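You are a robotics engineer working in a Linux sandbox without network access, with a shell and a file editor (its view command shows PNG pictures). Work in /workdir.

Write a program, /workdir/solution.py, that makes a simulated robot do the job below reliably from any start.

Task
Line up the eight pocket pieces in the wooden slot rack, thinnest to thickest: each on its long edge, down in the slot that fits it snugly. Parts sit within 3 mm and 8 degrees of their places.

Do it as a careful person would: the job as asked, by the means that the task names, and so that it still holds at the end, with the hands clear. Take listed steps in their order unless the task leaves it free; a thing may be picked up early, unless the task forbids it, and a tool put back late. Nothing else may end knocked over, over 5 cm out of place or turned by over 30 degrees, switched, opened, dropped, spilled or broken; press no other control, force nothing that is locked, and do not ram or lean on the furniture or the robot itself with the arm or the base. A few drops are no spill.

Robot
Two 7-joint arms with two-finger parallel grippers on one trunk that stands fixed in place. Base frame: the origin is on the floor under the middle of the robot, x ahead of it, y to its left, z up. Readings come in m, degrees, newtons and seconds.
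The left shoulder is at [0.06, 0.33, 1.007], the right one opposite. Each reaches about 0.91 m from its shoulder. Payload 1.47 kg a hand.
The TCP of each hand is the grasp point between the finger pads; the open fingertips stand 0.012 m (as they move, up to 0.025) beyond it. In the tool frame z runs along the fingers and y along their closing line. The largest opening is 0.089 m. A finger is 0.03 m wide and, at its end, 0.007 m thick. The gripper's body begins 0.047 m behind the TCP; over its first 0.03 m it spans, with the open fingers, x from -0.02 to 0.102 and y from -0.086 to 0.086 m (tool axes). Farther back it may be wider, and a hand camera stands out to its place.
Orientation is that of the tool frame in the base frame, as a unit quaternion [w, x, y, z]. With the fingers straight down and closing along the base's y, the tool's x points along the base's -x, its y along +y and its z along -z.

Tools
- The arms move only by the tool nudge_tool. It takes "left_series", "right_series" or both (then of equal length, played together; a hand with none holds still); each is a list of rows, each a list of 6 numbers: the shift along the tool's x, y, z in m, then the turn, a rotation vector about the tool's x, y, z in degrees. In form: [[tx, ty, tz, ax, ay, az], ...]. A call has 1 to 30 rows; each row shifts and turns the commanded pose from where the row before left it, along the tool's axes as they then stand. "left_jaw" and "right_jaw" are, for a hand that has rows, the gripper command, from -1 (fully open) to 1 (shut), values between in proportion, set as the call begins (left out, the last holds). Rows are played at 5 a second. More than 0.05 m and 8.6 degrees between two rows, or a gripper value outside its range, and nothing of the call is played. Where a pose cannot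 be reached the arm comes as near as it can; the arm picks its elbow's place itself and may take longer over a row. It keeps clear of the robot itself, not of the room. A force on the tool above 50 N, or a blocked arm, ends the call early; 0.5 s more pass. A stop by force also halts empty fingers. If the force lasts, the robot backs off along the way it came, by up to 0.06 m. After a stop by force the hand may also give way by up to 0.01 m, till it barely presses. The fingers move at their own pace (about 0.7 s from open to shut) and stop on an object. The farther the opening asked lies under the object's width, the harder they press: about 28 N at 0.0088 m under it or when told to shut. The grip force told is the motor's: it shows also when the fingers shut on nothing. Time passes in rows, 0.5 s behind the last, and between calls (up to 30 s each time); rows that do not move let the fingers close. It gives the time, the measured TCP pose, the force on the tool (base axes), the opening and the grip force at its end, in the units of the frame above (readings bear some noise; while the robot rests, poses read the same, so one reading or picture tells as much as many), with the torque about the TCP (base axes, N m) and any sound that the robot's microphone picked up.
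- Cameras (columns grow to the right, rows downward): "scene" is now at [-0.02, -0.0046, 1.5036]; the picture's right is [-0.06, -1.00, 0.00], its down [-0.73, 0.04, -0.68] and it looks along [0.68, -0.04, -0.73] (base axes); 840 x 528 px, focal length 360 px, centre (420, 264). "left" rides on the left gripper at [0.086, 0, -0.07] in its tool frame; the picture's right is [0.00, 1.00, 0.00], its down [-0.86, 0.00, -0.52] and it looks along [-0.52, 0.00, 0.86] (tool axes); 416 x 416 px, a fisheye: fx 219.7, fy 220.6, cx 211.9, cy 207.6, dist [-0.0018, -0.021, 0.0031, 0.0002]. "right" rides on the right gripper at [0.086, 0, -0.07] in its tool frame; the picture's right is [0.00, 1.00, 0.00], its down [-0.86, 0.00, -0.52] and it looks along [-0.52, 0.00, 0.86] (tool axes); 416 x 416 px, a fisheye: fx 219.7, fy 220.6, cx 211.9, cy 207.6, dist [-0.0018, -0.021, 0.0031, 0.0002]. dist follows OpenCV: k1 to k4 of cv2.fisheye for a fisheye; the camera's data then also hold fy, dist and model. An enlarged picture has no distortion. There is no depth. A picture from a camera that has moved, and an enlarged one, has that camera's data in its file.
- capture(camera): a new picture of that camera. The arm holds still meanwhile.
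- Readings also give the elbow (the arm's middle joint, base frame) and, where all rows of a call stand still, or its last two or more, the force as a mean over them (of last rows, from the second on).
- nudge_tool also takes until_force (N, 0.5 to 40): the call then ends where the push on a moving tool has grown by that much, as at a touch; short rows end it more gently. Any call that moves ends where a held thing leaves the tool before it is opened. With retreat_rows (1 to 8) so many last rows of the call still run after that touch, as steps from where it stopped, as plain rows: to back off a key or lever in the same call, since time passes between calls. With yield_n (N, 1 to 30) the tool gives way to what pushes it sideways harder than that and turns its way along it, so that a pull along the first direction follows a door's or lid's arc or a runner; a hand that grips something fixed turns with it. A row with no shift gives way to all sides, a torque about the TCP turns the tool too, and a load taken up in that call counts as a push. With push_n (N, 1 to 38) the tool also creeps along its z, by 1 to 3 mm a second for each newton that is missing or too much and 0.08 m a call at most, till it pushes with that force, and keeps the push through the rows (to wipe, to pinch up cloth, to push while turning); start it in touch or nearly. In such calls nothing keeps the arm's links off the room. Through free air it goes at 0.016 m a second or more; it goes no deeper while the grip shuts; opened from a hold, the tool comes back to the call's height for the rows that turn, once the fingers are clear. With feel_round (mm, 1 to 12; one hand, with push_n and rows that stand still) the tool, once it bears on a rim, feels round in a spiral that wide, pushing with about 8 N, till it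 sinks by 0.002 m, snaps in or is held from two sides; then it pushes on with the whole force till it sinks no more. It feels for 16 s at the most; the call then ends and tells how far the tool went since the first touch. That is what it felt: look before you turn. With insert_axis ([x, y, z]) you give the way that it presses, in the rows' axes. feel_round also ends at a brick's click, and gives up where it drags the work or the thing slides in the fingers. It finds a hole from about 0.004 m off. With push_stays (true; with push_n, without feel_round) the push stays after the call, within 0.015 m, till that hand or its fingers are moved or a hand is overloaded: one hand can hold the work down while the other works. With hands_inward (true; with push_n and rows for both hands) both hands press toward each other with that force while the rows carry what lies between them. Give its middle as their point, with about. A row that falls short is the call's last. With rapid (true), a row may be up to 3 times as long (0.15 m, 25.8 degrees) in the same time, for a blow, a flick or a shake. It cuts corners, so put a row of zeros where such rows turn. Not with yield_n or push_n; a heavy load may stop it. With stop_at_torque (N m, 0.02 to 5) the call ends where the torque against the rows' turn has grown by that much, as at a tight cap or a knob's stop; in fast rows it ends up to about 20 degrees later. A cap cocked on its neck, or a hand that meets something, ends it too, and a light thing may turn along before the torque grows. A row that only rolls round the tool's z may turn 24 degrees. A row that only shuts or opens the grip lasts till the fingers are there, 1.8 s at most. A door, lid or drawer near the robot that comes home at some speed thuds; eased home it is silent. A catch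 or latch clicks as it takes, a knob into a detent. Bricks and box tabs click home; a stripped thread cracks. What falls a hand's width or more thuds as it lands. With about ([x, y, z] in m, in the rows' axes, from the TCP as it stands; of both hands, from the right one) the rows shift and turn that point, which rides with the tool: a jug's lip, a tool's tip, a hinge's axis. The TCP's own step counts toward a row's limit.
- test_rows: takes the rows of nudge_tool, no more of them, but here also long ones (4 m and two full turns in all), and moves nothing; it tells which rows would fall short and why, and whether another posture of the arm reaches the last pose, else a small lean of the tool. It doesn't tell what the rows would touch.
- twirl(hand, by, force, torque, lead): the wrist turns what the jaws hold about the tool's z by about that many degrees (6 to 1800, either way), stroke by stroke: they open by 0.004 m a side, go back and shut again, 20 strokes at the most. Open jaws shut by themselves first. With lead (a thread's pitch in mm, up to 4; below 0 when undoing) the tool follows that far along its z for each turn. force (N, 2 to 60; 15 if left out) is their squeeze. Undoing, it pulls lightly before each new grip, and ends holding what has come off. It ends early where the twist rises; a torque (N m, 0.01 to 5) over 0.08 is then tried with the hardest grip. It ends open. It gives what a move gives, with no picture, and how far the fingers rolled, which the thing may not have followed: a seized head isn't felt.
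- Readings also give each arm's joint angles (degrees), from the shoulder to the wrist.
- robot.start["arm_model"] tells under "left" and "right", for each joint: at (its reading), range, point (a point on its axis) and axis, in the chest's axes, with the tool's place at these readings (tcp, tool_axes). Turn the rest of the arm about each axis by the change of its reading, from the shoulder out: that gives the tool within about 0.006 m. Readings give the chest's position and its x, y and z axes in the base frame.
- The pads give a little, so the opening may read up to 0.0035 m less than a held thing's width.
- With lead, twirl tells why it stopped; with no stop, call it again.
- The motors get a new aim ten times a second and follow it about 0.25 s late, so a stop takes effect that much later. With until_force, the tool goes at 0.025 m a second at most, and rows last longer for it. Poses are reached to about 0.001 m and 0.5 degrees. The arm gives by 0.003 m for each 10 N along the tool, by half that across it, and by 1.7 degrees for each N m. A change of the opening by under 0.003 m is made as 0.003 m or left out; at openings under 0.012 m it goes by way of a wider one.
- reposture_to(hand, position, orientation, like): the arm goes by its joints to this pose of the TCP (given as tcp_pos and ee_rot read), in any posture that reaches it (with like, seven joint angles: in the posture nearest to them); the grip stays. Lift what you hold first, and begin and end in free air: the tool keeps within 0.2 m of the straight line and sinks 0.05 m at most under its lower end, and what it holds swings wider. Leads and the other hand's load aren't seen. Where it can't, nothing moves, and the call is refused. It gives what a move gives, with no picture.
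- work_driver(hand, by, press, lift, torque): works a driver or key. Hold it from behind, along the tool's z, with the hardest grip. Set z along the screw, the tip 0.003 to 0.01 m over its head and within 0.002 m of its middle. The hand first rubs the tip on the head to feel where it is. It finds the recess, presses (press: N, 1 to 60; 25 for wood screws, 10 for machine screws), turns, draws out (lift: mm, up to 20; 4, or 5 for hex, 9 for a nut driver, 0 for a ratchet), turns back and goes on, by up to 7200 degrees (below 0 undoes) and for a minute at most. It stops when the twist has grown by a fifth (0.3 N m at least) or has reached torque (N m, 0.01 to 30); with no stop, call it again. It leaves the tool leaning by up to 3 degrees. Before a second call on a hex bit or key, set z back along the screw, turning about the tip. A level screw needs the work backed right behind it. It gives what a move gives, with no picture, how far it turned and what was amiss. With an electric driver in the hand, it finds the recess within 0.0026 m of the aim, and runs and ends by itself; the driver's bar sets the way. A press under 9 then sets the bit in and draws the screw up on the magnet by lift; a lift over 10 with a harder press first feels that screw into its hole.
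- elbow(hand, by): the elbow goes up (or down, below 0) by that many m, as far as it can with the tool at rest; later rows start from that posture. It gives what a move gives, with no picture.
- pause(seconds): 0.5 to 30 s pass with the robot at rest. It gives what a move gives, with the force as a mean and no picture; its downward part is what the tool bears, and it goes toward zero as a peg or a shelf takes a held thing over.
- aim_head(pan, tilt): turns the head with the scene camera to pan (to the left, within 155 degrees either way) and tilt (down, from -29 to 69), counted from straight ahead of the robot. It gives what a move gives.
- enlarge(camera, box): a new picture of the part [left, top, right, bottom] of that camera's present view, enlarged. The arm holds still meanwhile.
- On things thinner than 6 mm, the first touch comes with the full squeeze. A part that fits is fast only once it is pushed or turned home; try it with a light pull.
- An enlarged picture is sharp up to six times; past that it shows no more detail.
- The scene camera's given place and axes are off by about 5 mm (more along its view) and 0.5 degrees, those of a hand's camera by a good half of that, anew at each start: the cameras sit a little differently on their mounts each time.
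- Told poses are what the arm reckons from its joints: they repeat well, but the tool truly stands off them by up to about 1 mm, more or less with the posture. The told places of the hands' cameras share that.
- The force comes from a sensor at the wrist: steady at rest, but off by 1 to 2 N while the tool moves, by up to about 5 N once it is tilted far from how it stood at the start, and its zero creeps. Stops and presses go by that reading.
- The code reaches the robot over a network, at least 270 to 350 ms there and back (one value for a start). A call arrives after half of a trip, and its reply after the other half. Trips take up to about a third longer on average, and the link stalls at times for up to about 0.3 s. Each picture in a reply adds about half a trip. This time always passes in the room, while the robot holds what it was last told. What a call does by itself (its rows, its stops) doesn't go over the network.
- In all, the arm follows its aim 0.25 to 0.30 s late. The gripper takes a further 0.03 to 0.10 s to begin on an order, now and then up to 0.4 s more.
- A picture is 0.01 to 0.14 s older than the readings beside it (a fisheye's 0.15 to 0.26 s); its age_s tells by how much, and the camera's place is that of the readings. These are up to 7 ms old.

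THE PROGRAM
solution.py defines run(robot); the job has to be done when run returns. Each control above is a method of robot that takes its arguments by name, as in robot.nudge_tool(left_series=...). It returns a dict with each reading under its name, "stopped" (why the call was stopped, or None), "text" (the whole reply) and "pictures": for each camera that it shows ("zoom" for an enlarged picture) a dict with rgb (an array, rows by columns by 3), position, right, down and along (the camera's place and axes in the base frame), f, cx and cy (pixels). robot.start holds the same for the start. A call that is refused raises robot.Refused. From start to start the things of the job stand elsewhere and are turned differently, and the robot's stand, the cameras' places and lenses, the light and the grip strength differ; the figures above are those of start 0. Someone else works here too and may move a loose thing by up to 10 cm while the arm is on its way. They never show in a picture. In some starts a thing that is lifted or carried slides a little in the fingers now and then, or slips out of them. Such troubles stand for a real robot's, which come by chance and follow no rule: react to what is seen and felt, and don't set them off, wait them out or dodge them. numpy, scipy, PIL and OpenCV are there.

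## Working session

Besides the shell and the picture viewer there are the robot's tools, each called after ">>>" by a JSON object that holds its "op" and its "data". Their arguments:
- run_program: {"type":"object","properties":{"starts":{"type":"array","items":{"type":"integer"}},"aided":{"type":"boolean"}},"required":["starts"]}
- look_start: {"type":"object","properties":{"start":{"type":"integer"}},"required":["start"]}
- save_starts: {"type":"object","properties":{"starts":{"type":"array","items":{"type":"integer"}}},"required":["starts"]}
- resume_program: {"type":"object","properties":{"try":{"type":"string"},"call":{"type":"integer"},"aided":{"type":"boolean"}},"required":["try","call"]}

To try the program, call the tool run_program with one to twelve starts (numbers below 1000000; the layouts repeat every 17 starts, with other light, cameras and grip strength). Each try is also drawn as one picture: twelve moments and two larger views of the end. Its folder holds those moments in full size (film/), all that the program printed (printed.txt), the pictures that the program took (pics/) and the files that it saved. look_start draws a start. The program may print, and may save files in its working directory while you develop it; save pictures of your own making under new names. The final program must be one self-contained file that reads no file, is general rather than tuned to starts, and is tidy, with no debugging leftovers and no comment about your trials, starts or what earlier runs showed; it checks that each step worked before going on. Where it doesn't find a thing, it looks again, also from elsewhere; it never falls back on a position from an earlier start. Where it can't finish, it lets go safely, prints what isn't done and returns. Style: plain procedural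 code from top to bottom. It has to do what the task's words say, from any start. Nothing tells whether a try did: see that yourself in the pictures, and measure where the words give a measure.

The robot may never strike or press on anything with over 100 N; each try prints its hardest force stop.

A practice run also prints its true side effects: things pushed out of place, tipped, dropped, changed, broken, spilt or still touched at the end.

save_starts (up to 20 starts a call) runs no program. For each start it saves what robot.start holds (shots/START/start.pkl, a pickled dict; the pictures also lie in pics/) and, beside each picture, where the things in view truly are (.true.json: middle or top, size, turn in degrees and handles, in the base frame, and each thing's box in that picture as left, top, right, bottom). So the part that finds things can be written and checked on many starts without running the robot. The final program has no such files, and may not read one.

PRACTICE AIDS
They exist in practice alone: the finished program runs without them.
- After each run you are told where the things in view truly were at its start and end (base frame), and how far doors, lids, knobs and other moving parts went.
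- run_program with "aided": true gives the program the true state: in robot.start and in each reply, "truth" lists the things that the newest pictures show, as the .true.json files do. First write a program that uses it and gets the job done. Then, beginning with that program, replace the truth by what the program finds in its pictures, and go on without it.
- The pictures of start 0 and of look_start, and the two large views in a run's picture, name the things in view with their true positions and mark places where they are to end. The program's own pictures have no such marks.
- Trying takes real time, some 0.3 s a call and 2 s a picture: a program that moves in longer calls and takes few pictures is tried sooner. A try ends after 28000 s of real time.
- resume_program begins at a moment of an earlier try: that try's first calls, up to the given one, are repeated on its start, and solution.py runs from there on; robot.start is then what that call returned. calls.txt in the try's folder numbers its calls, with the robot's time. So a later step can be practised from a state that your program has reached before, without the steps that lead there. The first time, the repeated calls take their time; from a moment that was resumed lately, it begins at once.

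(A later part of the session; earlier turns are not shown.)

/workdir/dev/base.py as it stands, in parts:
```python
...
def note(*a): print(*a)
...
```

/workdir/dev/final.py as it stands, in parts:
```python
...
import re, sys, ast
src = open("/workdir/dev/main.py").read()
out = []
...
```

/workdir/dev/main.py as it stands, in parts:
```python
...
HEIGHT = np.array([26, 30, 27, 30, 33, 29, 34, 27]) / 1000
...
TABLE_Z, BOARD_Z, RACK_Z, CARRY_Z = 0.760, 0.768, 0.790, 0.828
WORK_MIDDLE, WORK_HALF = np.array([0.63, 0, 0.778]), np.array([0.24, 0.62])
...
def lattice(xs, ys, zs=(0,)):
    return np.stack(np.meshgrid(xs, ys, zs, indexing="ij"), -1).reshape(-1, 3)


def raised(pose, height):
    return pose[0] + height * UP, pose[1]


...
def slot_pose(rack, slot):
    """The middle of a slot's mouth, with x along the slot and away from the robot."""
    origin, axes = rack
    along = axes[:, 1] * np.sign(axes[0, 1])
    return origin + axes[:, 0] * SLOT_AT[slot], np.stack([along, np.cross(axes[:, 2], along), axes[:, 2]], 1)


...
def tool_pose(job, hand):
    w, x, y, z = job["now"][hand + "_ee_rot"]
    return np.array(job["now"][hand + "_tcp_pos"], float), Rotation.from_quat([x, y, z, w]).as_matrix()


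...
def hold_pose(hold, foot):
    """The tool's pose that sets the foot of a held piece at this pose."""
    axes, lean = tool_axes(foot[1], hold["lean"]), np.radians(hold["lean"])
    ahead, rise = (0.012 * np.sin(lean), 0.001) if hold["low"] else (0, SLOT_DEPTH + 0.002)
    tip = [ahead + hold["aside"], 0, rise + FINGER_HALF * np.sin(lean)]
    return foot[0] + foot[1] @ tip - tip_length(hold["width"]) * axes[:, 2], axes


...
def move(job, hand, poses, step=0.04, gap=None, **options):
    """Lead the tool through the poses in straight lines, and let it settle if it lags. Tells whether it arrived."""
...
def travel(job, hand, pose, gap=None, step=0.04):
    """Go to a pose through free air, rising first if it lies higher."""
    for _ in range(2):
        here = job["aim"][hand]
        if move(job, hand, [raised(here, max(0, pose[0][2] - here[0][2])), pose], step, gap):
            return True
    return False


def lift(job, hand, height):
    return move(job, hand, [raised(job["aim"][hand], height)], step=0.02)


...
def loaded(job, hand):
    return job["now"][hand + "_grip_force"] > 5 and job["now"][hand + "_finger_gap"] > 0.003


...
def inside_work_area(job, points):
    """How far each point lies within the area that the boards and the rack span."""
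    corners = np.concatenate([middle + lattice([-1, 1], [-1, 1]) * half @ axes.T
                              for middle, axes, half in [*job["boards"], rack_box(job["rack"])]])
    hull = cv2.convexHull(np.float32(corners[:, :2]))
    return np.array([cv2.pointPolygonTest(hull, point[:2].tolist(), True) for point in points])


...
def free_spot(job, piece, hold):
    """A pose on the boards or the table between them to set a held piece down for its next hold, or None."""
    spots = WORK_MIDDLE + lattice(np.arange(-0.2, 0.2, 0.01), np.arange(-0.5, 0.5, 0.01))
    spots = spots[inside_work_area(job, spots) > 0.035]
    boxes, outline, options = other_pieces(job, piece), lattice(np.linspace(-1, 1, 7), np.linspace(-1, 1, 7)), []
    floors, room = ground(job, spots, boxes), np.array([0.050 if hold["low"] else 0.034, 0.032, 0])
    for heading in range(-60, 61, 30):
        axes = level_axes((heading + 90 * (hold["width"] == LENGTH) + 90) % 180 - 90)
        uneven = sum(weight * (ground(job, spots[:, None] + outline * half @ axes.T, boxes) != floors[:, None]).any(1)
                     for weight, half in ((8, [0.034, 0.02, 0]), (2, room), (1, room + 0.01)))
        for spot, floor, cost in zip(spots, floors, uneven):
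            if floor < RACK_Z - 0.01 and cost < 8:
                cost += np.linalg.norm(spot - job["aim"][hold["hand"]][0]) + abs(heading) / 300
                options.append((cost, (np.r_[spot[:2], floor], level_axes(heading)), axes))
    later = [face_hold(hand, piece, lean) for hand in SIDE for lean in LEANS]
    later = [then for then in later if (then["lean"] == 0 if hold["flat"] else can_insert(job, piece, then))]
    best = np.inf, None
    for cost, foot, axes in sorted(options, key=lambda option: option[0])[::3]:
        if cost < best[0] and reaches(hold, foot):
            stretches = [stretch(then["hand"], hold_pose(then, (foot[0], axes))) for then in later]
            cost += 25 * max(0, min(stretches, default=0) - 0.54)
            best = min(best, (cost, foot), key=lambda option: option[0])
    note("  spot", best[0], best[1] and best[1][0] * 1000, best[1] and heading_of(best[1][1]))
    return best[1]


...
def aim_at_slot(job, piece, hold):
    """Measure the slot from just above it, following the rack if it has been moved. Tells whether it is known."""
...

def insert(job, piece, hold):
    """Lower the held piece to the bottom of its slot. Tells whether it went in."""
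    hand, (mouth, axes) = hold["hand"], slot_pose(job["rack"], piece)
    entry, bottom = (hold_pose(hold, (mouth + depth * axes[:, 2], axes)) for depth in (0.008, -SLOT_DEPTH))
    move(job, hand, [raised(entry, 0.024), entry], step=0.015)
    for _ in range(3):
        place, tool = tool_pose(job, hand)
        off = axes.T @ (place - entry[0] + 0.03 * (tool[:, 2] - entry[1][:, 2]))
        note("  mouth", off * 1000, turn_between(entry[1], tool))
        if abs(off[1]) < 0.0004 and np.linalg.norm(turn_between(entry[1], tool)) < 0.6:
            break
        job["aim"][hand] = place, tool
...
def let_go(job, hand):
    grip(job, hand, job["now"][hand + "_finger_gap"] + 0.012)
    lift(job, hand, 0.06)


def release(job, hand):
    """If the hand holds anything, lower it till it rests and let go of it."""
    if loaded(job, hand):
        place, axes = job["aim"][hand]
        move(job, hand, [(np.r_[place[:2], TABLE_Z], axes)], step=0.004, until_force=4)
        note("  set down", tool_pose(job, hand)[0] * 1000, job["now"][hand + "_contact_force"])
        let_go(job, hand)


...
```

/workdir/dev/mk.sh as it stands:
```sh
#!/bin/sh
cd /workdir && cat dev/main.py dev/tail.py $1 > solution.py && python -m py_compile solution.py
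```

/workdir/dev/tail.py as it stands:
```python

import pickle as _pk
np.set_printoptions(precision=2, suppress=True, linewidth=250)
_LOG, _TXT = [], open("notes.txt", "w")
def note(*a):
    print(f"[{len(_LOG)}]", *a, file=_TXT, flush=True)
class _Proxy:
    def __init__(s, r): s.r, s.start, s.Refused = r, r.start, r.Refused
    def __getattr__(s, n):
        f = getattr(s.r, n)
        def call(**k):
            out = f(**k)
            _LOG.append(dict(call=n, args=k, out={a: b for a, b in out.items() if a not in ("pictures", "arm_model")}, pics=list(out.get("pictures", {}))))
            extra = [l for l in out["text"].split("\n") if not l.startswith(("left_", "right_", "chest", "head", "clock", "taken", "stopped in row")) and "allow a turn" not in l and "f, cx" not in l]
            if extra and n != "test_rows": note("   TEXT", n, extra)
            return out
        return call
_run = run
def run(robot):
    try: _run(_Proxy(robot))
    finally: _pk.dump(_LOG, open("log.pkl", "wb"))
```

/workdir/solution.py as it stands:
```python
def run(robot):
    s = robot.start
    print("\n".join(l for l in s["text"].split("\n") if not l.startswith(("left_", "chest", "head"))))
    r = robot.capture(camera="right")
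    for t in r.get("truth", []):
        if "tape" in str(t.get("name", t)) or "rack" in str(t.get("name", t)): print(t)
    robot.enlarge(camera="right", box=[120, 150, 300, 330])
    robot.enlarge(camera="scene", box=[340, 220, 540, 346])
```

View /workdir/dev/v.png

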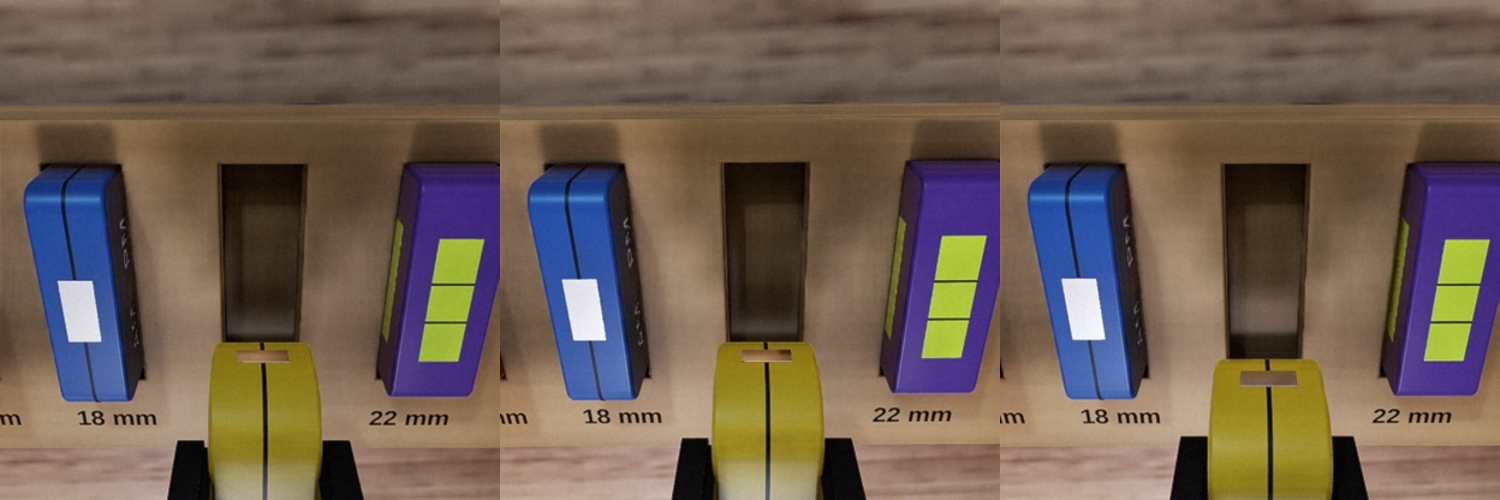

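```bash
cd /workdir; python - <<'E'
import glob,re
rows=[]
for f in sorted(glob.glob('runs/0[1-3]*/notes.txt')):
    L=open(f).read().split('\n')
    if any('OFFSET' in l for l in L): continue
    seq=[];piece=None
    def flush():
        if seq: rows.append((f.split('/')[1],piece,list(seq)))
        seq.clear()
    for l in L:
        if ' PIECE ' in l: flush(); piece=l.split('PIECE')[1].split()[0]
        m=re.search(r'\]\s+(down|FEEL) \[([^\]]*)\]',l)
        if m: seq.append((m.group(1),[float(x) for x in m.group(2).split()], l.split(']')[-1][:70] if m.group(1)=='FEEL' else ''))
        if 'touch' in l and seq: seq.append(('t',l.split()[4],''))
    flush()
import numpy as np
first=np.array([r[2][0][1][2] for r in rows if r[2][0][0]=='down'])
print(len(first), np.histogram(first,[-20,-7,-3,-1.5,1.5,2.5,3.5,4.5,5.5,6.5,7.5,8.5,10,12,14,16,18,22,40]))
for r in rows:
    if r[2][0][1][2]>5.5: print(r[0],r[1],[(a,b) for a,b,c in r[2]])
E
grep -h "TEXT" runs/0[23]*/notes.txt | grep -i "feel\|sank\|sink\|spiral" | cut -c1-330 | sort | uniq | head -20
```

```text
766 (array([  0,   0,   1, 519,  92,  33,  26,  12,   3,   6,   4,   9,  15,
        29,   5,   6,   4,   2]), array([-20. ,  -7. ,  -3. ,  -1.5,   1.5,   2.5,   3.5,   4.5,   5.5,
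         6.5,   7.5,   8.5,  10. ,  12. ,  14. ,  16. ,  18. ,  22. ,
        40. ]))
012_start8 1 [('FEEL', [0.48, 0.21, 9.6]), ('t', 'left'), ('FEEL', [-0.75, 1.16, 9.15])]
013_start21 4 [('FEEL', [-2.36, -2.53, 6.74])]
014_start0 0 [('down', [-0.56, -0.22, 15.07]), ('t', 'left'), ('FEEL', [-2.65, 0.63, 4.66])]
015_start1 1 [('down', [0.67, 0.25, 15.13]), ('t', 'right'), ('FEEL', [-2.27, -1.96, 3.51])]
015_start2 1 [('down', [0.8, -1.01, 11.12]), ('t', 'left'), ('FEEL', [0.28, 3.35, -0.84])]
015_start2 4 [('down', [-0.14, 0.17, 12.39]), ('t', 'left'), ('FEEL', [-0.35, 3.29, 0.59])]
015_start2 6 [('down', [0.38, -0.98, 10.69]), ('t', 'left'), ('FEEL', [-1.6, 3.43, -0.68])]
015_start2 5 [('down', [0.18, -0.0, 9.5]), ('t', 'left'), ('FEEL', [2.71, 2.74, -1.08])]
015_start3 0 [('down', [0.82, 0.84, 11.48]), ('t', 'left'), ('FEEL', [0.02, -0.82, -0.72])]
015_start3 1 [('down', [0.41, 0.88, 11.55]), ('t', 'left'), ('FEEL', [-2.82, -2.03, -0.55])]
015_start7 4 [('down', [0.74, 0.91, 13.09]), ('t', 'right'), ('FEEL', [-1.16, -0.31, 1.0])]
016_start2 1 [('down', [0.14, -0.03, 11.69]), ('down', [0.24, 0.25, 11.39]), ('t', 'left'), ('FEEL', [-0.71, 0.32, 0.19])]
016_start2 7 [('down', [0.59, 0.42, 9.86]), ('down', [0.81, 0.12, -0.34])]
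016_start3 0 [('down', [0.19, 0.17, 11.15]), ('down', [0.55, -0.81, -0.75])]
016_start3 2 [('down', [0.76, 0.03, 12.07]), ('down', [0.74, 0.33, 12.07]), ('t', 'right'), ('FEEL', [0.16, -1.71, 12.47])]
017_start15 0 [('down', [-0.31, -0.15, 9.93]), ('down', [-0.53, -0.43, 9.63]), ('t', 'left'), ('FEEL', [-2.78, 0.44, -0.17])]
017_start29 6 [('down', [-0.76, -0.83, 16.05]), ('down', [-0.96, -0.82, 16.05]), ('t', 'right'), ('FEEL', [-1.37, -1.09, 15.75]), ('down', [-1.12, -1.81, 15.85]), ('down', [0.13, -0.84, 16.04]), ('down', [0.15, -0.64, 16.04]), ('t', 'right'), ('FEEL', [-1.77, -3.92, 15.84]), ('down', [-2.16, -3.7, 15.94])]
017_start29 6 [('down', [-1.31, -0.43, 17.24]), ('down', [-0.51, -0.39, 17.24]), ('t', 'right'), ('FEEL', [-6.86, -5.69, 16.85]), ('down', [-7.6, -4.64, 17.05]), ('down', [0.72, 0.36, 17.11]), ('down', [0.9, 0.05, 17.01]), ('t', 'right'), ('FEEL', [-6.86, -8.37, 18.12]), ('down', [-6.93, -7.96, 18.32])]
017_start29 6 [('down', [1.48, -0.44, 16.88]), ('down', [1.56, -0.85, 16.18]), ('t', 'right'), ('FEEL', [-0.85, -5.5, 16.19]), ('down', [-1.02, -4.99, 16.09]), ('down', [0.78, -0.64, 16.06]), ('down', [0.88, -0.64, 16.06]), ('t', 'right'), ('FEEL', [-5.44, -5.35, 15.76]), ('down', [-5.63, -5.23, 16.06])]
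017_start29 6 [('down', [-0.79, -0.09, 17.29]), ('down', [1.0, -0.41, 17.09]), ('t', 'right'), ('FEEL', [-1.99, -1.62, 16.89]), ('down', [-2.57, -1.28, 17.19]), ('down', [0.1, -0.41, 17.35]), ('down', [0.58, -0.64, 17.25]), ('t', 'right'), ('FEEL', [0.7, -0.35, 17.05]), ('down', [0.12, -0.11, 17.35])]
017_start29 6 [('down', [-0.0, -0.76, 17.3]), ('down', [0.89, -0.82, 16.3]), ('t', 'right'), ('FEEL', [-5.8, -2.09, 16.0]), ('down', [-6.32, -2.36, 16.0]), ('down', [0.64, -0.56, 15.91]), ('down', [0.54, -0.66, 15.91]), ('t', 'right'), ('FEEL', [-10.06, -8.09, 17.71]), ('down', [-10.15, -6.28, 16.21])]
017_start29 6 [('down', [1.65, -0.06, 21.55]), ('down', [2.98, 0.35, 21.55]), ('t', 'right'), ('FEEL', [2.47, 0.29, 21.25]), ('down', [2.19, 0.5, 21.55]), ('down', [0.71, 0.15, 21.36]), ('down', [-0.3, 0.01, 21.26]), ('t', 'right'), ('FEEL', [0.33, -1.03, 20.96]), ('down', [-0.61, -1.67, 21.36])]
017_start5 6 [('down', [1.34, -0.09, 15.12]), ('down', [1.0, 0.27, 15.12]), ('t', 'right'), ('FEEL', [-3.91, -0.82, 14.51]), ('down', [-3.63, -0.59, 15.01]), ('down', [-0.04, -0.12, 15.1]), ('down', [-0.05, -0.02, 15.0]), ('t', 'right'), ('FEEL', [-2.89, -1.81, 14.68]), ('down', [-2.89, -1.81, 14.88])]
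017_start8 0 [('down', [-0.61, 0.04, 10.23]), ('down', [-0.74, 0.45, 9.83]), ('t', 'right'), ('FEEL', [-3.34, 0.01, -0.67])]
017_start8 7 [('down', [0.11, 0.85, 11.7]), ('down', [0.2, 1.04, 0.4])]
018_start100 7 [('down', [0.71, -0.47, 9.9]), ('down', [0.63, -0.27, 9.7]), ('t', 'left'), ('FEEL', [-0.2, 0.71, -0.2])]
018_start104 1 [('down', [-0.92, -0.58, 7.02]), ('down', [-0.28, -0.59, 7.02]), ('t', 'left'), ('FEEL', [-3.13, 1.26, 6.92]), ('down', [-3.13, 1.26, 7.12])]
018_start104 5 [('down', [0.64, 0.32, 7.06]), ('down', [0.95, 0.31, 7.06]), ('t', 'right'), ('FEEL', [0.38, -0.12, 6.96]), ('down', [0.22, 0.04, 7.16])]
018_start105 7 [('down', [-0.55, -0.38, 11.82]), ('down', [0.38, -0.91, 0.02])]
018_start106 0 [('down', [0.57, -0.39, 7.85]), ('down', [0.55, 0.0, 3.85])]
018_start106 6 [('down', [1.24, 1.29, 12.71]), ('down', [1.09, 0.28, 12.51]), ('t', 'right'), ('FEEL', [0.57, -1.27, 0.81])]
018_start108 0 [('down', [0.25, 0.75, 12.6]), ('down', [-0.25, 0.86, 12.6]), ('t', 'right'), ('FEEL', [-0.11, -1.54, 0.6])]
019_start114 0 [('down', [0.37, 0.47, 6.36])]
019_start115 3 [('down', [1.1, 0.32, 13.2]), ('down', [-0.11, -0.81, 7.9]), ('t', 'left'), ('FEEL', [-2.96, 0.3, 7.6])]
019_start122 5 [('down', [0.35, 0.15, 12.15]), ('down', [0.53, 0.56, 12.25]), ('t', 'right'), ('FEEL', [0.92, -1.02, 0.05]), ('down', [0.71, -0.93, 0.15])]
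019_start126 7 [('down', [0.73, -0.98, 14.29]), ('down', [0.57, -0.83, 14.29]), ('t', 'left'), ('FEEL', [0.11, 1.39, 2.67])]
020_start15 5 [('down', [-0.06, -0.3, 12.45]), ('down', [0.46, -0.14, 12.35]), ('t', 'right'), ('FEEL', [1.3, -3.69, 0.14])]
020_start5 2 [('down', [0.33, 0.05, 8.41]), ('down', [-0.57, 0.04, 1.01])]
020_start5 6 [('down', [0.65, 0.63, 13.08]), ('down', [0.36, -0.37, 1.17])]
020_start5 0 [('down', [0.82, 0.03, 12.29])]
021_start15 2 [('down', [0.41, 1.08, 11.72]), ('down', [0.29, 0.79, 11.62]), ('t', 'right'), ('FEEL', [0.63, -2.74, -0.58])]
023_start132 6 [('down', [0.77, 0.96, 12.24]), ('down', [0.37, 0.38, 12.14]), ('t', 'right'), ('FEEL', [-1.97, -1.26, 0.74])]
023_start138 1 [('down', [-0.12, -0.32, 12.01]), ('down', [-0.09, -0.22, 12.11]), ('t', 'left'), ('FEEL', [-0.28, -0.17, 0.91])]
023_start139 4 [('down', [0.33, 0.42, 13.9]), ('down', [0.7, -0.76, 1.6])]
023_start139 2 [('down', [-0.54, 0.86, 11.69]), ('down', [-0.06, 1.19, 11.69]), ('t', 'right'), ('FEEL', [2.41, 0.02, -0.41])]
023_start141 6 [('down', [-0.37, -0.17, 7.14]), ('down', [0.54, -0.28, 6.84])]
029_start143 6 [('down', [0.56, 1.38, 13.16]), ('down', [0.73, 0.91, 12.97]), ('t', 'right'), ('FEEL', [-1.56, -2.71, 1.0]), ('t', '0.8'), ('t', '0.5')]
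029_start144 3 [('down', [0.03, -0.37, 9.84]), ('down', [0.31, -0.06, 9.84]), ('t', 'left'), ('FEEL', [-1.87, 0.96, 9.64]), ('down', [-1.73, 1.0, 9.84]), ('down', [-0.17, -1.44, 9.67]), ('down', [-0.15, -0.32, 9.57]), ('t', 'left'), ('FEEL', [-1.45, -0.43, 9.27]), ('down', [-1.5, -0.52, 9.47])]
029_start145 0 [('down', [-0.62, 0.31, 6.66]), ('t', '0.4'), ('t', '3.7')]
029_start145 1 [('down', [1.72, -0.1, 19.2]), ('down', [2.56, 0.68, 12.3]), ('t', 'left'), ('FEEL', [3.55, 0.38, 11.9]), ('down', [2.58, 0.58, 12.0]), ('down', [2.94, 0.45, 12.11]), ('down', [3.53, 0.57, 11.81]), ('t', 'left'), ('FEEL', [6.95, 0.4, 10.31]), ('down', [6.56, 0.32, 10.61])]
029_start145 1 [('down', [1.84, 0.05, 12.35]), ('down', [1.86, 0.47, 12.15]), ('t', 'left'), ('FEEL', [1.58, 0.3, 9.65]), ('down', [1.31, 0.14, 9.95]), ('down', [1.62, -0.05, 20.96]), ('down', [2.05, -0.17, 20.96]), ('t', 'left'), ('FEEL', [5.42, 2.74, 9.05])]
029_start145 0 [('down', [0.85, 1.37, 6.47]), ('t', '-0.1'), ('t', '2.5')]
029_start145 1 [('down', [0.39, 0.69, 12.61]), ('down', [1.5, 1.27, 2.51]), ('t', '0.5'), ('t', '3.1')]
029_start146 7 [('down', [-0.42, 0.62, 8.58]), ('down', [0.07, 0.55, -1.22]), ('t', '-1.9'), ('t', '-1.9')]
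029_start151 7 [('down', [0.35, -1.04, 12.27]), ('down', [0.36, -0.94, 12.37]), ('t', 'left'), ('FEEL', [1.33, 1.41, 0.17]), ('t', '-1.0')]
029_start152 1 [('down', [1.21, 0.1, 13.3]), ('down', [0.32, 0.68, 13.31]), ('t', 'left'), ('FEEL', [-1.62, -1.17, 1.19]), ('t', '-0.1'), ('t', '-0.4')]
029_start153 0 [('down', [-0.51, 0.33, 11.16]), ('down', [-0.63, 0.21, 7.96]), ('t', 'right'), ('FEEL', [-2.87, 0.7, 2.16])]
029_start153 5 [('down', [-1.36, 1.61, 11.15]), ('down', [-1.63, 1.84, 2.85]), ('t', '1.7'), ('t', '1.5')]
029_start153 6 [('down', [0.49, 0.4, 13.93]), ('down', [1.04, 0.72, 13.83]), ('t', 'right'), ('FEEL', [-2.44, -3.73, 1.83])]
029_start153 6 [('down', [0.59, -0.42, 12.03]), ('down', [1.17, -0.61, 11.93]), ('t', 'right'), ('FEEL', [0.37, -3.32, 12.03]), ('down', [0.76, -0.6, 11.91]), ('down', [0.87, -0.52, 11.81]), ('t', 'right'), ('FEEL', [2.05, -2.11, 11.61]), ('down', [1.96, -2.0, 11.81])]
029_start153 6 [('down', [0.57, 0.54, 14.01]), ('down', [0.77, 0.51, 14.01]), ('t', 'right'), ('FEEL', [-2.47, -2.26, 1.71])]
029_start153 6 [('down', [-0.39, -0.48, 12.21]), ('down', [0.12, -0.45, 12.41]), ('t', 'right'), ('FEEL', [-0.21, -2.02, 12.01]), ('down', [-0.51, -1.98, 12.11]), ('down', [1.39, -0.02, 23.31])]
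029_start153 6 [('down', [1.19, 0.14, 23.11]), ('down', [0.88, 0.42, 23.21])]
029_start153 6 [('down', [-0.57, -0.54, 6.83])]
029_start153 6 [('down', [1.41, 0.2, 23.41]), ('down', [1.26, 0.44, 23.31])]
029_start153 6 [('down', [1.49, 0.25, 12.71]), ('down', [0.67, -0.54, 12.51]), ('t', 'right'), ('FEEL', [-1.33, -3.08, 12.01]), ('down', [-1.33, -3.08, 12.11]), ('down', [0.49, -0.45, 12.01]), ('down', [0.52, -0.26, 11.91]), ('t', 'right'), ('FEEL', [1.96, -1.48, 11.51]), ('down', [1.79, -1.25, 11.61])]
029_start153 6 [('down', [-0.07, -0.76, 7.91]), ('down', [-0.16, -0.64, 7.71]), ('t', 'right'), ('FEEL', [-2.25, -1.15, 1.21])]
029_start153 6 [('down', [0.12, -0.38, 11.92]), ('down', [-0.02, -0.66, 11.92]), ('t', 'right'), ('FEEL', [2.06, -0.97, 11.82]), ('down', [1.8, -0.43, 22.61])]
029_start153 6 [('down', [-0.46, -0.03, 8.52]), ('down', [-0.92, -0.37, 7.52]), ('t', 'right'), ('FEEL', [-2.72, -0.92, 2.03])]
029_start153 6 [('down', [0.68, -0.33, 12.91]), ('down', [0.76, -0.44, 12.81]), ('t', 'right'), ('FEEL', [-1.51, -2.84, 12.42]), ('down', [-1.49, -2.74, 12.52]), ('down', [1.32, -0.79, 22.91])]
029_start153 6 [('down', [-0.02, -0.74, 8.42]), ('down', [-0.22, -0.71, 8.22]), ('t', 'right'), ('FEEL', [-2.69, -1.07, 1.33])]
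029_start153 6 [('down', [0.53, -0.18, 12.61]), ('down', [0.41, -0.26, 12.61]), ('t', 'right'), ('FEEL', [2.93, -0.32, 12.71]), ('down', [0.36, -0.68, 12.61]), ('down', [0.48, -0.6, 12.51]), ('t', 'right'), ('FEEL', [-0.73, -4.06, 12.51]), ('down', [-0.94, -3.42, 12.71])]
029_start153 6 [('down', [-0.01, -0.76, 9.7]), ('down', [-0.3, -0.62, 9.5]), ('t', 'right'), ('FEEL', [-3.27, -0.91, 2.4])]
029_start153 6 [('down', [0.57, -0.27, 12.01]), ('down', [0.81, 0.0, 12.01]), ('t', 'right'), ('FEEL', [-0.76, -1.79, 12.01]), ('down', [0.97, -0.1, 12.01]), ('down', [0.56, -0.14, 11.91]), ('t', 'right'), ('FEEL', [-0.46, -3.03, 11.32]), ('down', [-0.66, -3.0, 11.42])]
029_start153 6 [('down', [0.31, 1.07, 12.9]), ('down', [0.01, 0.41, 12.8]), ('t', 'right'), ('FEEL', [-2.59, -0.14, 1.4])]
030_start149 4 [('down', [-0.35, 0.38, 20.09])]
030_start149 3 [('down', [0.2, -0.58, 12.2]), ('down', [0.75, -0.79, 12.2]), ('t', 'left'), ('FEEL', [-1.88, 0.79, 0.4]), ('t', '-1.8'), ('t', '-1.8')]
031_start149 3 [('down', [0.64, -0.49, 16.15]), ('down', [0.95, 0.08, 14.95]), ('t', 'left'), ('FEEL', [0.99, 2.65, 2.35]), ('t', '-1.4'), ('t', '-1.4')]
031_start149 6 [('down', [0.23, -0.1, 20.42])]
031_start160 3 [('down', [0.15, -0.44, 6.7]), ('t', '0.2'), ('t', '0.1')]
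031_start161 1 [('down', [-0.01, -0.25, 13.48]), ('down', [-0.01, -0.25, 13.48]), ('t', 'left'), ('FEEL', [0.32, 0.82, 2.08]), ('t', '-0.4'), ('t', '-0.4')]
031_start162 0 [('down', [1.74, 0.6, 13.11]), ('down', [0.64, -0.04, 5.32]), ('t', '-2.5'), ('t', '0.2')]
032_start146 0 [('down', [0.75, -0.17, 10.0]), ('down', [0.91, 0.1, 9.9]), ('t', 'right'), ('FEEL', [1.31, -1.41, 8.39]), ('down', [1.25, -1.19, 8.39]), ('t', '-0.5'), ('t', '-0.2')]
032_start147 0 [('down', [0.39, 0.39, 8.86]), ('down', [-0.09, 0.73, 8.66]), ('t', 'right'), ('FEEL', [-0.79, -0.63, 6.86]), ('down', [-1.18, -0.5, 6.96]), ('t', '-1.1'), ('t', '-1.3')]
032_start151 7 [('down', [0.85, -0.11, 5.84]), ('t', '-0.3'), ('t', '-0.5')]
```

```bash
cd /workdir; grep -h "set down" runs/0[23]*/notes.txt | awk '{print}' | cut -c1-100 | python -c "
import sys,re
import numpy as np
z=[float(re.search(r'\[([^\]]*)\] \[',l.split('set down')[1]).group(1).split()[2]) for l in sys.stdin]
print(len(z), np.sort(np.round(z)))"
python - <<'E'
p='/workdir/dev/main.py'
s=open(p).read()
def rep(old,new):
    global s
    assert s.count(old)==1, (s.count(old), old)
    s=s.replace(old,new)
rep('''def insert(job, piece, hold):
    """Lower the held piece to the bottom of its slot. Tells whether it went in."""
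    hand, (mouth, axes) = hold["hand"], slot_pose(job["rack"], piece)
''','''def feel_sag(job, piece, hold):
    """Rest the held piece on the wall beside its slot, to feel how far it has slid down in the fingers."""
    hand, (mouth, axes) = hold["hand"], slot_pose(job["rack"], piece)
    rest = hold_pose(hold, (mouth + 0.005 * axes[:, 1], axes))
    move(job, hand, [raised(rest, 0.032), raised(rest, 0.020)], step=0.015)
    move(job, hand, [raised(rest, -0.004)], step=0.003, until_force=6)
    sag = tool_pose(job, hand)[0][2] - rest[0][2]
    note("  SAG", piece, "%.1f" % (sag * 1000), job["now"]["stopped"])
    lift(job, hand, 0.02)
    return sag


def insert(job, piece, hold, sag):
    """Lower the held piece, which hangs lower by the sag, to the bottom of its slot. Tells whether it went in."""
    hand, (mouth, axes) = hold["hand"], raised(slot_pose(job["rack"], piece), sag)
''')
rep('''    for _ in range(2):
        if not aim_at_slot(job, piece, hold):
            break
        if insert(job, piece, hold):
''','''    for again in (False, True):
        if not aim_at_slot(job, piece, hold):
            break
        if insert(job, piece, hold, feel_sag(job, piece, hold) if again else 0.0):
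''')
rep('''    """If the hand holds anything, lower it till it rests and let go of it."""
    if loaded(job, hand):
        place, axes = job["aim"][hand]
        move(job, hand, [(np.r_[place[:2], TABLE_Z], axes)], step=0.004, until_force=4)
        note("  set down", tool_pose(job, hand)[0] * 1000, job["now"][hand + "_contact_force"])
        let_go(job, hand)
''','''    """If the hand holds anything, lower it till a second touch confirms that it rests, and let go of it."""
    if loaded(job, hand):
        place, axes = job["aim"][hand]
        for _ in range(2):
            if loaded(job, hand):
                move(job, hand, [(np.r_[place[:2], TABLE_Z], axes)], step=0.004, until_force=4)
                note("  set down", tool_pose(job, hand)[0] * 1000, job["now"][hand + "_contact_force"])
        let_go(job, hand)
''')
rep('''    """A pose on the boards or the table between them to set a held piece down for its next hold, or None."""
    spots = WORK_MIDDLE + lattice(np.arange(-0.2, 0.2, 0.01), np.arange(-0.5, 0.5, 0.01))
    spots = spots[inside_work_area(job, spots) > 0.035]
''','''    """A pose well inside the work area to set a held piece down for its next hold, or None."""
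    spots = WORK_MIDDLE + lattice(np.arange(-0.2, 0.2, 0.01), np.arange(-0.5, 0.5, 0.01))
    margins = inside_work_area(job, spots)
    spots, margins = spots[margins > 0.035], margins[margins > 0.035]
''')
rep('''        for spot, floor, cost in zip(spots, floors, uneven):
            if floor < RACK_Z - 0.01 and cost < 8:
                cost += np.linalg.norm(spot - job["aim"][hold["hand"]][0]) + abs(heading) / 300
''','''        for spot, floor, margin, cost in zip(spots, floors, margins, uneven):
            if floor < RACK_Z - 0.01 and cost < 8:
                cost += np.linalg.norm(spot - job["aim"][hold["hand"]][0]) + abs(heading) / 300 - 4 * margin
''')
open(p,'w').write(s)
E
cat > dev/inject5.py <<'E'

_pick, _done5 = pick, set()
def pick(job, piece, hold, foot):
    if piece in (1, 3, 4, 6) and piece not in _done5 and not hold["low"]:
        _done5.add(piece)
        rng = np.random.default_rng(int(job["robot"].start["pictures"]["scene"]["rgb"].sum()) % 100000 + piece)
        s = rng.uniform(0.008, HEIGHT[piece] - 0.0205)
        note("HIGH GRIP", piece, "%.1f" % (s * 1000))
        ok = _pick(job, piece, hold, raised(foot, s))
        return ok
    return _pick(job, piece, hold, foot)
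E
sh dev/mk.sh dev/inject5.py
```

```text
84 [782. 782. 782. 783. 788. 788. 788. 789. 789. 790. 790. 790. 790. 790.
 790. 791. 792. 794. 795. 796. 796. 796. 796. 796. 797. 797. 797. 798.
 798. 798. 798. 798. 798. 798. 798. 798. 798. 798. 798. 799. 799. 799.
 799. 799. 799. 800. 800. 800. 800. 801. 802. 802. 804. 805. 805. 805.
 805. 806. 806. 806. 806. 806. 806. 807. 807. 807. 807. 808. 808. 808.
 808. 809. 809. 815. 815. 818. 818. 819. 819. 819. 819. 819. 819. 819.]
```

>>> {"op": "run_program", "data": {"starts": [173,168,169,175,172,166], "aided": true}}

```text
start 173: the program ran to its end; ended at 522 s after 251 calls; force stops 0; side effects: none; picture: runs/038_start173/film.png
truly, at the start (base frame, m): slot rack middle [0.6, 0.103, 0.775], turned -93.0 degrees; bottle opener middle [0.506, -0.234, 0.781], turned -81.0 degrees; key finder middle [0.606, 0.492, 0.783], turned -97.0 degrees; keyring light middle [0.595, -0.142, 0.781], turned 83.0 degrees; pocket loupe middle [0.514, 0.404, 0.783], turned -81.0 degrees; pocket compass middle [0.516, 0.494, 0.784], turned 93.0 degrees; pill case middle [0.596, -0.232, 0.782], turned -98.0 degrees; pocket tape measure middle [0.505, -0.144, 0.785], turned -86.0 degrees; pocket level middle [0.604, 0.402, 0.781], turned -95.0 degrees; line-up parts board middle [0.56, 0.448, 0.764], turned -91.0 degrees; line-up parts board middle [0.551, -0.188, 0.764], turned -89.0 degrees
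truly, at the end (base frame, m): slot rack middle [0.597, 0.104, 0.775], turned -92.0 degrees; bottle opener middle [0.61, 0.244, 0.791], turned -92.0 degrees; key finder middle [0.61, 0.21, 0.793], turned -92.0 degrees; keyring light middle [0.609, 0.175, 0.791], turned 88.0 degrees; pocket loupe middle [0.608, 0.138, 0.793], turned -92.0 degrees; pocket compass middle [0.606, 0.099, 0.794], turned 88.0 degrees; pill case middle [0.604, 0.059, 0.792], turned -92.0 degrees; pocket tape measure middle [0.602, 0.015, 0.795], turned -92.0 degrees; pocket level middle [0.601, -0.03, 0.791], turned -92.0 degrees; line-up parts board middle [0.56, 0.448, 0.764], turned -91.0 degrees; scale power key middle [0.73, 0.534, 0.777], slid to -0.0 (shut 0.0, open 0.002); tare key middle [0.726, 0.466, 0.777], slid to -0.0 (shut 0.0, open 0.002)
truly, parts that move: scale power key slides from 0 (shut) to 2 (open) mm: -0 at the start, -0 to -0 on the way, -0 at the end; tare key slides from 0 (shut) to 2 (open) mm: -0 at the start, -0 to -0 on the way, -0 at the end; carabiner gate turns from 0 (shut) to 32 (open) degrees: -0 at the start, -0 to -0 on the way, -0 at the end; lifting lever turns from 0 (shut) to 38 (open) degrees: -0 at the start, -0 to -0 on the way, -0 at the end; gauge plunger slides from 0 (shut) to 30 (open) mm: -0 at the start, -0 to -0 on the way, -0 at the end
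All eight pieces stand in their slots.

start 168: the program ran to its end; ended at 632 s after 293 calls; force stops 0; side effects: none; picture: runs/038_start168/film.png
truly, at the start (base frame, m): slot rack middle [0.739, 0.041, 0.775], turned -86.0 degrees; bottle opener middle [0.638, -0.327, 0.781], turned -81.0 degrees; key finder middle [0.744, 0.402, 0.783], turned -86.0 degrees; keyring light middle [0.726, -0.236, 0.781], turned 83.0 degrees; pocket loupe middle [0.671, 0.297, 0.783], turned -70.0 degrees; pocket compass middle [0.655, 0.386, 0.784], turned 104.0 degrees; pill case middle [0.728, -0.326, 0.782], turned -98.0 degrees; pocket tape measure middle [0.636, -0.237, 0.785], turned -86.0 degrees; pocket level middle [0.76, 0.313, 0.781], turned -84.0 degrees; line-up parts board middle [0.682, -0.281, 0.764], turned -89.0 degrees
truly, at the end (base frame, m): slot rack middle [0.738, 0.041, 0.775], turned -86.0 degrees; bottle opener middle [0.735, 0.18, 0.791], turned -86.0 degrees; key finder middle [0.738, 0.148, 0.793], turned -86.0 degrees; keyring light middle [0.741, 0.113, 0.791], turned 94.0 degrees; pocket loupe middle [0.743, 0.076, 0.793], turned -86.0 degrees; pocket compass middle [0.746, 0.037, 0.794], turned 94.0 degrees; pill case middle [0.75, -0.003, 0.792], turned -86.0 degrees; pocket tape measure middle [0.753, -0.046, 0.795], turned -86.0 degrees; pocket level middle [0.756, -0.092, 0.791], turned -86.0 degrees
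truly, parts that move: carabiner gate turns from 0 (shut) to 32 (open) degrees: -0 at the start, -0 to -0 on the way, -0 at the end; lifting lever turns from 0 (shut) to 38 (open) degrees: -0 at the start, -0 to -0 on the way, -0 at the end; gauge plunger slides from 0 (shut) to 30 (open) mm: -0 at the start, -0 to -0 on the way, -0 at the end; tare key slides from 0 (shut) to 2 (open) mm: -0 at the start, -0 to -0 on the way, -0 at the end; scale power key slides from 0 (shut) to 2 (open) mm: -0 at the start, -0 to -0 on the way, -0 at the end; orange pen thumb slider slides from 0 (shut) to 8 (open) mm: 0 at the start, 0 to 0 on the way, 0 at the end
All eight pieces stand in their slots.

start 169: the program ran to its end; ended at 529 s after 245 calls; force stops 0; side effects: none; picture: runs/038_start169/film.png
truly, at the start (base frame, m): slot rack middle [0.694, -0.071, 0.778], turned 74.0 degrees; bottle opener middle [0.662, -0.385, 0.781], turned -81.0 degrees; key finder middle [0.735, 0.357, 0.783], turned -93.0 degrees; keyring light middle [0.75, -0.293, 0.781], turned 83.0 degrees; pocket loupe middle [0.651, 0.262, 0.783], turned -77.0 degrees; pocket compass middle [0.646, 0.352, 0.784], turned 97.0 degrees; pill case middle [0.752, -0.383, 0.782], turned -98.0 degrees; pocket tape measure middle [0.66, -0.295, 0.785], turned -86.0 degrees; pocket level middle [0.741, 0.267, 0.781], turned -91.0 degrees; line-up parts board middle [0.693, 0.309, 0.764], turned -87.0 degrees
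truly, at the end (base frame, m): slot rack middle [0.694, -0.072, 0.778], turned 75.0 degrees; bottle opener middle [0.65, -0.204, 0.796], turned -105.0 degrees; key finder middle [0.659, -0.173, 0.798], turned -105.0 degrees; keyring light middle [0.668, -0.139, 0.796], turned 75.0 degrees; pocket loupe middle [0.678, -0.103, 0.796], turned -105.0 degrees; pocket compass middle [0.688, -0.066, 0.797], turned 75.0 degrees; pill case middle [0.699, -0.026, 0.795], turned -105.0 degrees; pocket tape measure middle [0.711, 0.015, 0.796], turned -105.0 degrees; pocket level middle [0.723, 0.059, 0.792], turned -105.0 degrees
truly, parts that move: carabiner gate turns from 0 (shut) to 32 (open) degrees: -0 at the start, -0 to -0 on the way, -0 at the end; orange pen thumb slider slides from 0 (shut) to 8 (open) mm: 0 at the start, 0 to 0 on the way, 0 at the end; tare key slides from 0 (shut) to 2 (open) mm: -0 at the start, -0 to -0 on the way, -0 at the end; caliper slider slides from 0 (shut) to 150 (open) mm: -0 at the start, -0 to -0 on the way, -0 at the end; lifting lever turns from 0 (shut) to 38 (open) degrees: -0 at the start, -0 to -0 on the way, -0 at the end
All eight pieces stand in their slots.

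start 175: the program ran to its end; ended at 551 s after 258 calls; force stops 0; side effects: none; picture: runs/038_start175/film.png
truly, at the start (base frame, m): slot rack middle [0.697, 0.026, 0.778], turned -96.0 degrees; bottle opener middle [0.64, -0.289, 0.781], turned -82.0 degrees; key finder middle [0.762, 0.427, 0.783], turned -95.0 degrees; keyring light middle [0.729, -0.198, 0.781], turned 82.0 degrees; pocket loupe middle [0.672, 0.336, 0.783], turned -79.0 degrees; pocket compass middle [0.672, 0.426, 0.784], turned 95.0 degrees; pill case middle [0.73, -0.288, 0.782], turned -99.0 degrees; pocket tape measure middle [0.639, -0.199, 0.785], turned -87.0 degrees; pocket level middle [0.762, 0.337, 0.781], turned -93.0 degrees
truly, at the end (base frame, m): slot rack middle [0.696, 0.026, 0.778], turned -96.0 degrees; bottle opener middle [0.718, 0.165, 0.791], turned -96.0 degrees; key finder middle [0.715, 0.132, 0.794], turned -95.0 degrees; keyring light middle [0.712, 0.097, 0.793], turned 84.0 degrees; pocket loupe middle [0.708, 0.06, 0.795], turned -96.0 degrees; pocket compass middle [0.705, 0.021, 0.797], turned 84.0 degrees; pill case middle [0.7, -0.019, 0.796], turned -96.0 degrees; pocket tape measure middle [0.696, -0.062, 0.799], turned -96.0 degrees; pocket level middle [0.692, -0.107, 0.797], turned -96.0 degrees
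truly, parts that move: carabiner gate turns from 0 (shut) to 32 (open) degrees: -0 at the start, -0 to -0 on the way, -0 at the end; orange pen thumb slider slides from 0 (shut) to 8 (open) mm: 0 at the start, 0 to 0 on the way, 0 at the end; lifting lever turns from 0 (shut) to 38 (open) degrees: -0 at the start, -0 to -0 on the way, -0 at the end; tare key slides from 0 (shut) to 2 (open) mm: -0 at the start, -0 to -0 on the way, -0 at the end; scale power key slides from 0 (shut) to 2 (open) mm: -0 at the start, -0 to -0 on the way, -0 at the end
All eight pieces stand in their slots.

start 172: the program ran to its end; ended at 489 s after 232 calls; force stops 0; side effects: none; picture: runs/038_start172/film.png
truly, at the start (base frame, m): slot rack middle [0.531, 0.006, 0.775], turned 109.0 degrees; bottle opener middle [0.517, -0.373, 0.781], turned -75.0 degrees; key finder middle [0.594, 0.378, 0.783], turned -103.0 degrees; keyring light middle [0.595, -0.273, 0.781], turned 89.0 degrees; pocket loupe middle [0.494, 0.299, 0.783], turned -87.0 degrees; pocket compass middle [0.504, 0.389, 0.784], turned 87.0 degrees; pill case middle [0.606, -0.362, 0.782], turned -92.0 degrees; pocket tape measure middle [0.506, -0.283, 0.785], turned -80.0 degrees; pocket level middle [0.583, 0.289, 0.781], turned -101.0 degrees; line-up parts board middle [0.556, -0.323, 0.764], turned -83.0 degrees; line-up parts board middle [0.544, 0.339, 0.764], turned -97.0 degrees
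truly, at the end (base frame, m): slot rack middle [0.53, 0.006, 0.775], turned 109.0 degrees; bottle opener middle [0.569, -0.129, 0.791], turned -71.0 degrees; key finder middle [0.558, -0.098, 0.793], turned -71.0 degrees; keyring light middle [0.546, -0.065, 0.791], turned 109.0 degrees; pocket loupe middle [0.533, -0.03, 0.793], turned -71.0 degrees; pocket compass middle [0.521, 0.006, 0.794], turned 109.0 degrees; pill case middle [0.507, 0.046, 0.792], turned -71.0 degrees; pocket tape measure middle [0.493, 0.086, 0.795], turned -71.0 degrees; pocket level middle [0.48, 0.129, 0.791], turned -71.0 degrees; line-up parts board middle [0.544, 0.339, 0.764], turned -97.0 degrees; line-up parts board middle [0.556, -0.323, 0.764], turned -83.0 degrees; capsule cap middle [0.72, -0.447, 0.802], turned -90.0 degrees; yellow fob light middle [0.717, -0.489, 0.768], turned -29.0 degrees; fob light button middle [0.726, -0.494, 0.773], slid to -0.0 (shut 0.0, open 0.002); pill capsule middle [0.72, -0.447, 0.782], turned -90.0 degrees; digital caliper middle [0.732, 0.641, 0.763], turned -88.0 degrees
truly, parts that move: caliper slider slides from 0 (shut) to 150 (open) mm: -0 at the start, -0 to -0 on the way, -0 at the end; fob light button slides from 0 (shut) to 2 (open) mm: -0 at the start, -0 to -0 on the way, -0 at the end; carabiner gate turns from 0 (shut) to 32 (open) degrees: -0 at the start, -0 to -0 on the way, -0 at the end; tare key slides from 0 (shut) to 2 (open) mm: -0 at the start, -0 to -0 on the way, -0 at the end; lifting lever turns from 0 (shut) to 38 (open) degrees: -0 at the start, -0 to -0 on the way, -0 at the end
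All eight pieces stand in their slots.

start 166: the program ran to its end; ended at 493 s after 231 calls; force stops 0; side effects: none; picture: runs/038_start166/film.png
truly, at the start (base frame, m): slot rack middle [0.727, -0.048, 0.775], turned -100.0 degrees; bottle opener middle [0.657, -0.42, 0.781], turned -75.0 degrees; key finder middle [0.74, 0.306, 0.783], turned -100.0 degrees; keyring light middle [0.736, -0.32, 0.781], turned 89.0 degrees; pocket loupe middle [0.643, 0.223, 0.783], turned -84.0 degrees; pocket compass middle [0.65, 0.312, 0.784], turned 90.0 degrees; pill case middle [0.746, -0.41, 0.782], turned -92.0 degrees; pocket tape measure middle [0.646, -0.331, 0.785], turned -80.0 degrees; pocket level middle [0.733, 0.216, 0.781], turned -98.0 degrees
truly, at the end (base frame, m): slot rack middle [0.725, -0.047, 0.775], turned -100.0 degrees; bottle opener middle [0.757, 0.089, 0.791], turned -100.0 degrees; key finder middle [0.75, 0.057, 0.793], turned -100.0 degrees; keyring light middle [0.745, 0.022, 0.791], turned 80.0 degrees; pocket loupe middle [0.739, -0.014, 0.793], turned -100.0 degrees; pocket compass middle [0.733, -0.053, 0.794], turned 80.0 degrees; pill case middle [0.725, -0.093, 0.792], turned -100.0 degrees; pocket tape measure middle [0.717, -0.136, 0.795], turned -100.0 degrees; pocket level middle [0.711, -0.18, 0.791], turned -100.0 degrees
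truly, parts that move: carabiner gate turns from 0 (shut) to 32 (open) degrees: -0 at the start, -0 to -0 on the way, -0 at the end; orange pen thumb slider slides from 0 (shut) to 8 (open) mm: 0 at the start, 0 to 0 on the way, 0 at the end; lifting lever turns from 0 (shut) to 38 (open) degrees: -0 at the start, -0 to -0 on the way, -0 at the end; tare key slides from 0 (shut) to 2 (open) mm: -0 at the start, -0 to -0 on the way, -0 at the end; scale power key slides from 0 (shut) to 2 (open) mm: -0 at the start, -0 to -0 on the way, -0 at the end
All eight pieces stand in their slots.
```

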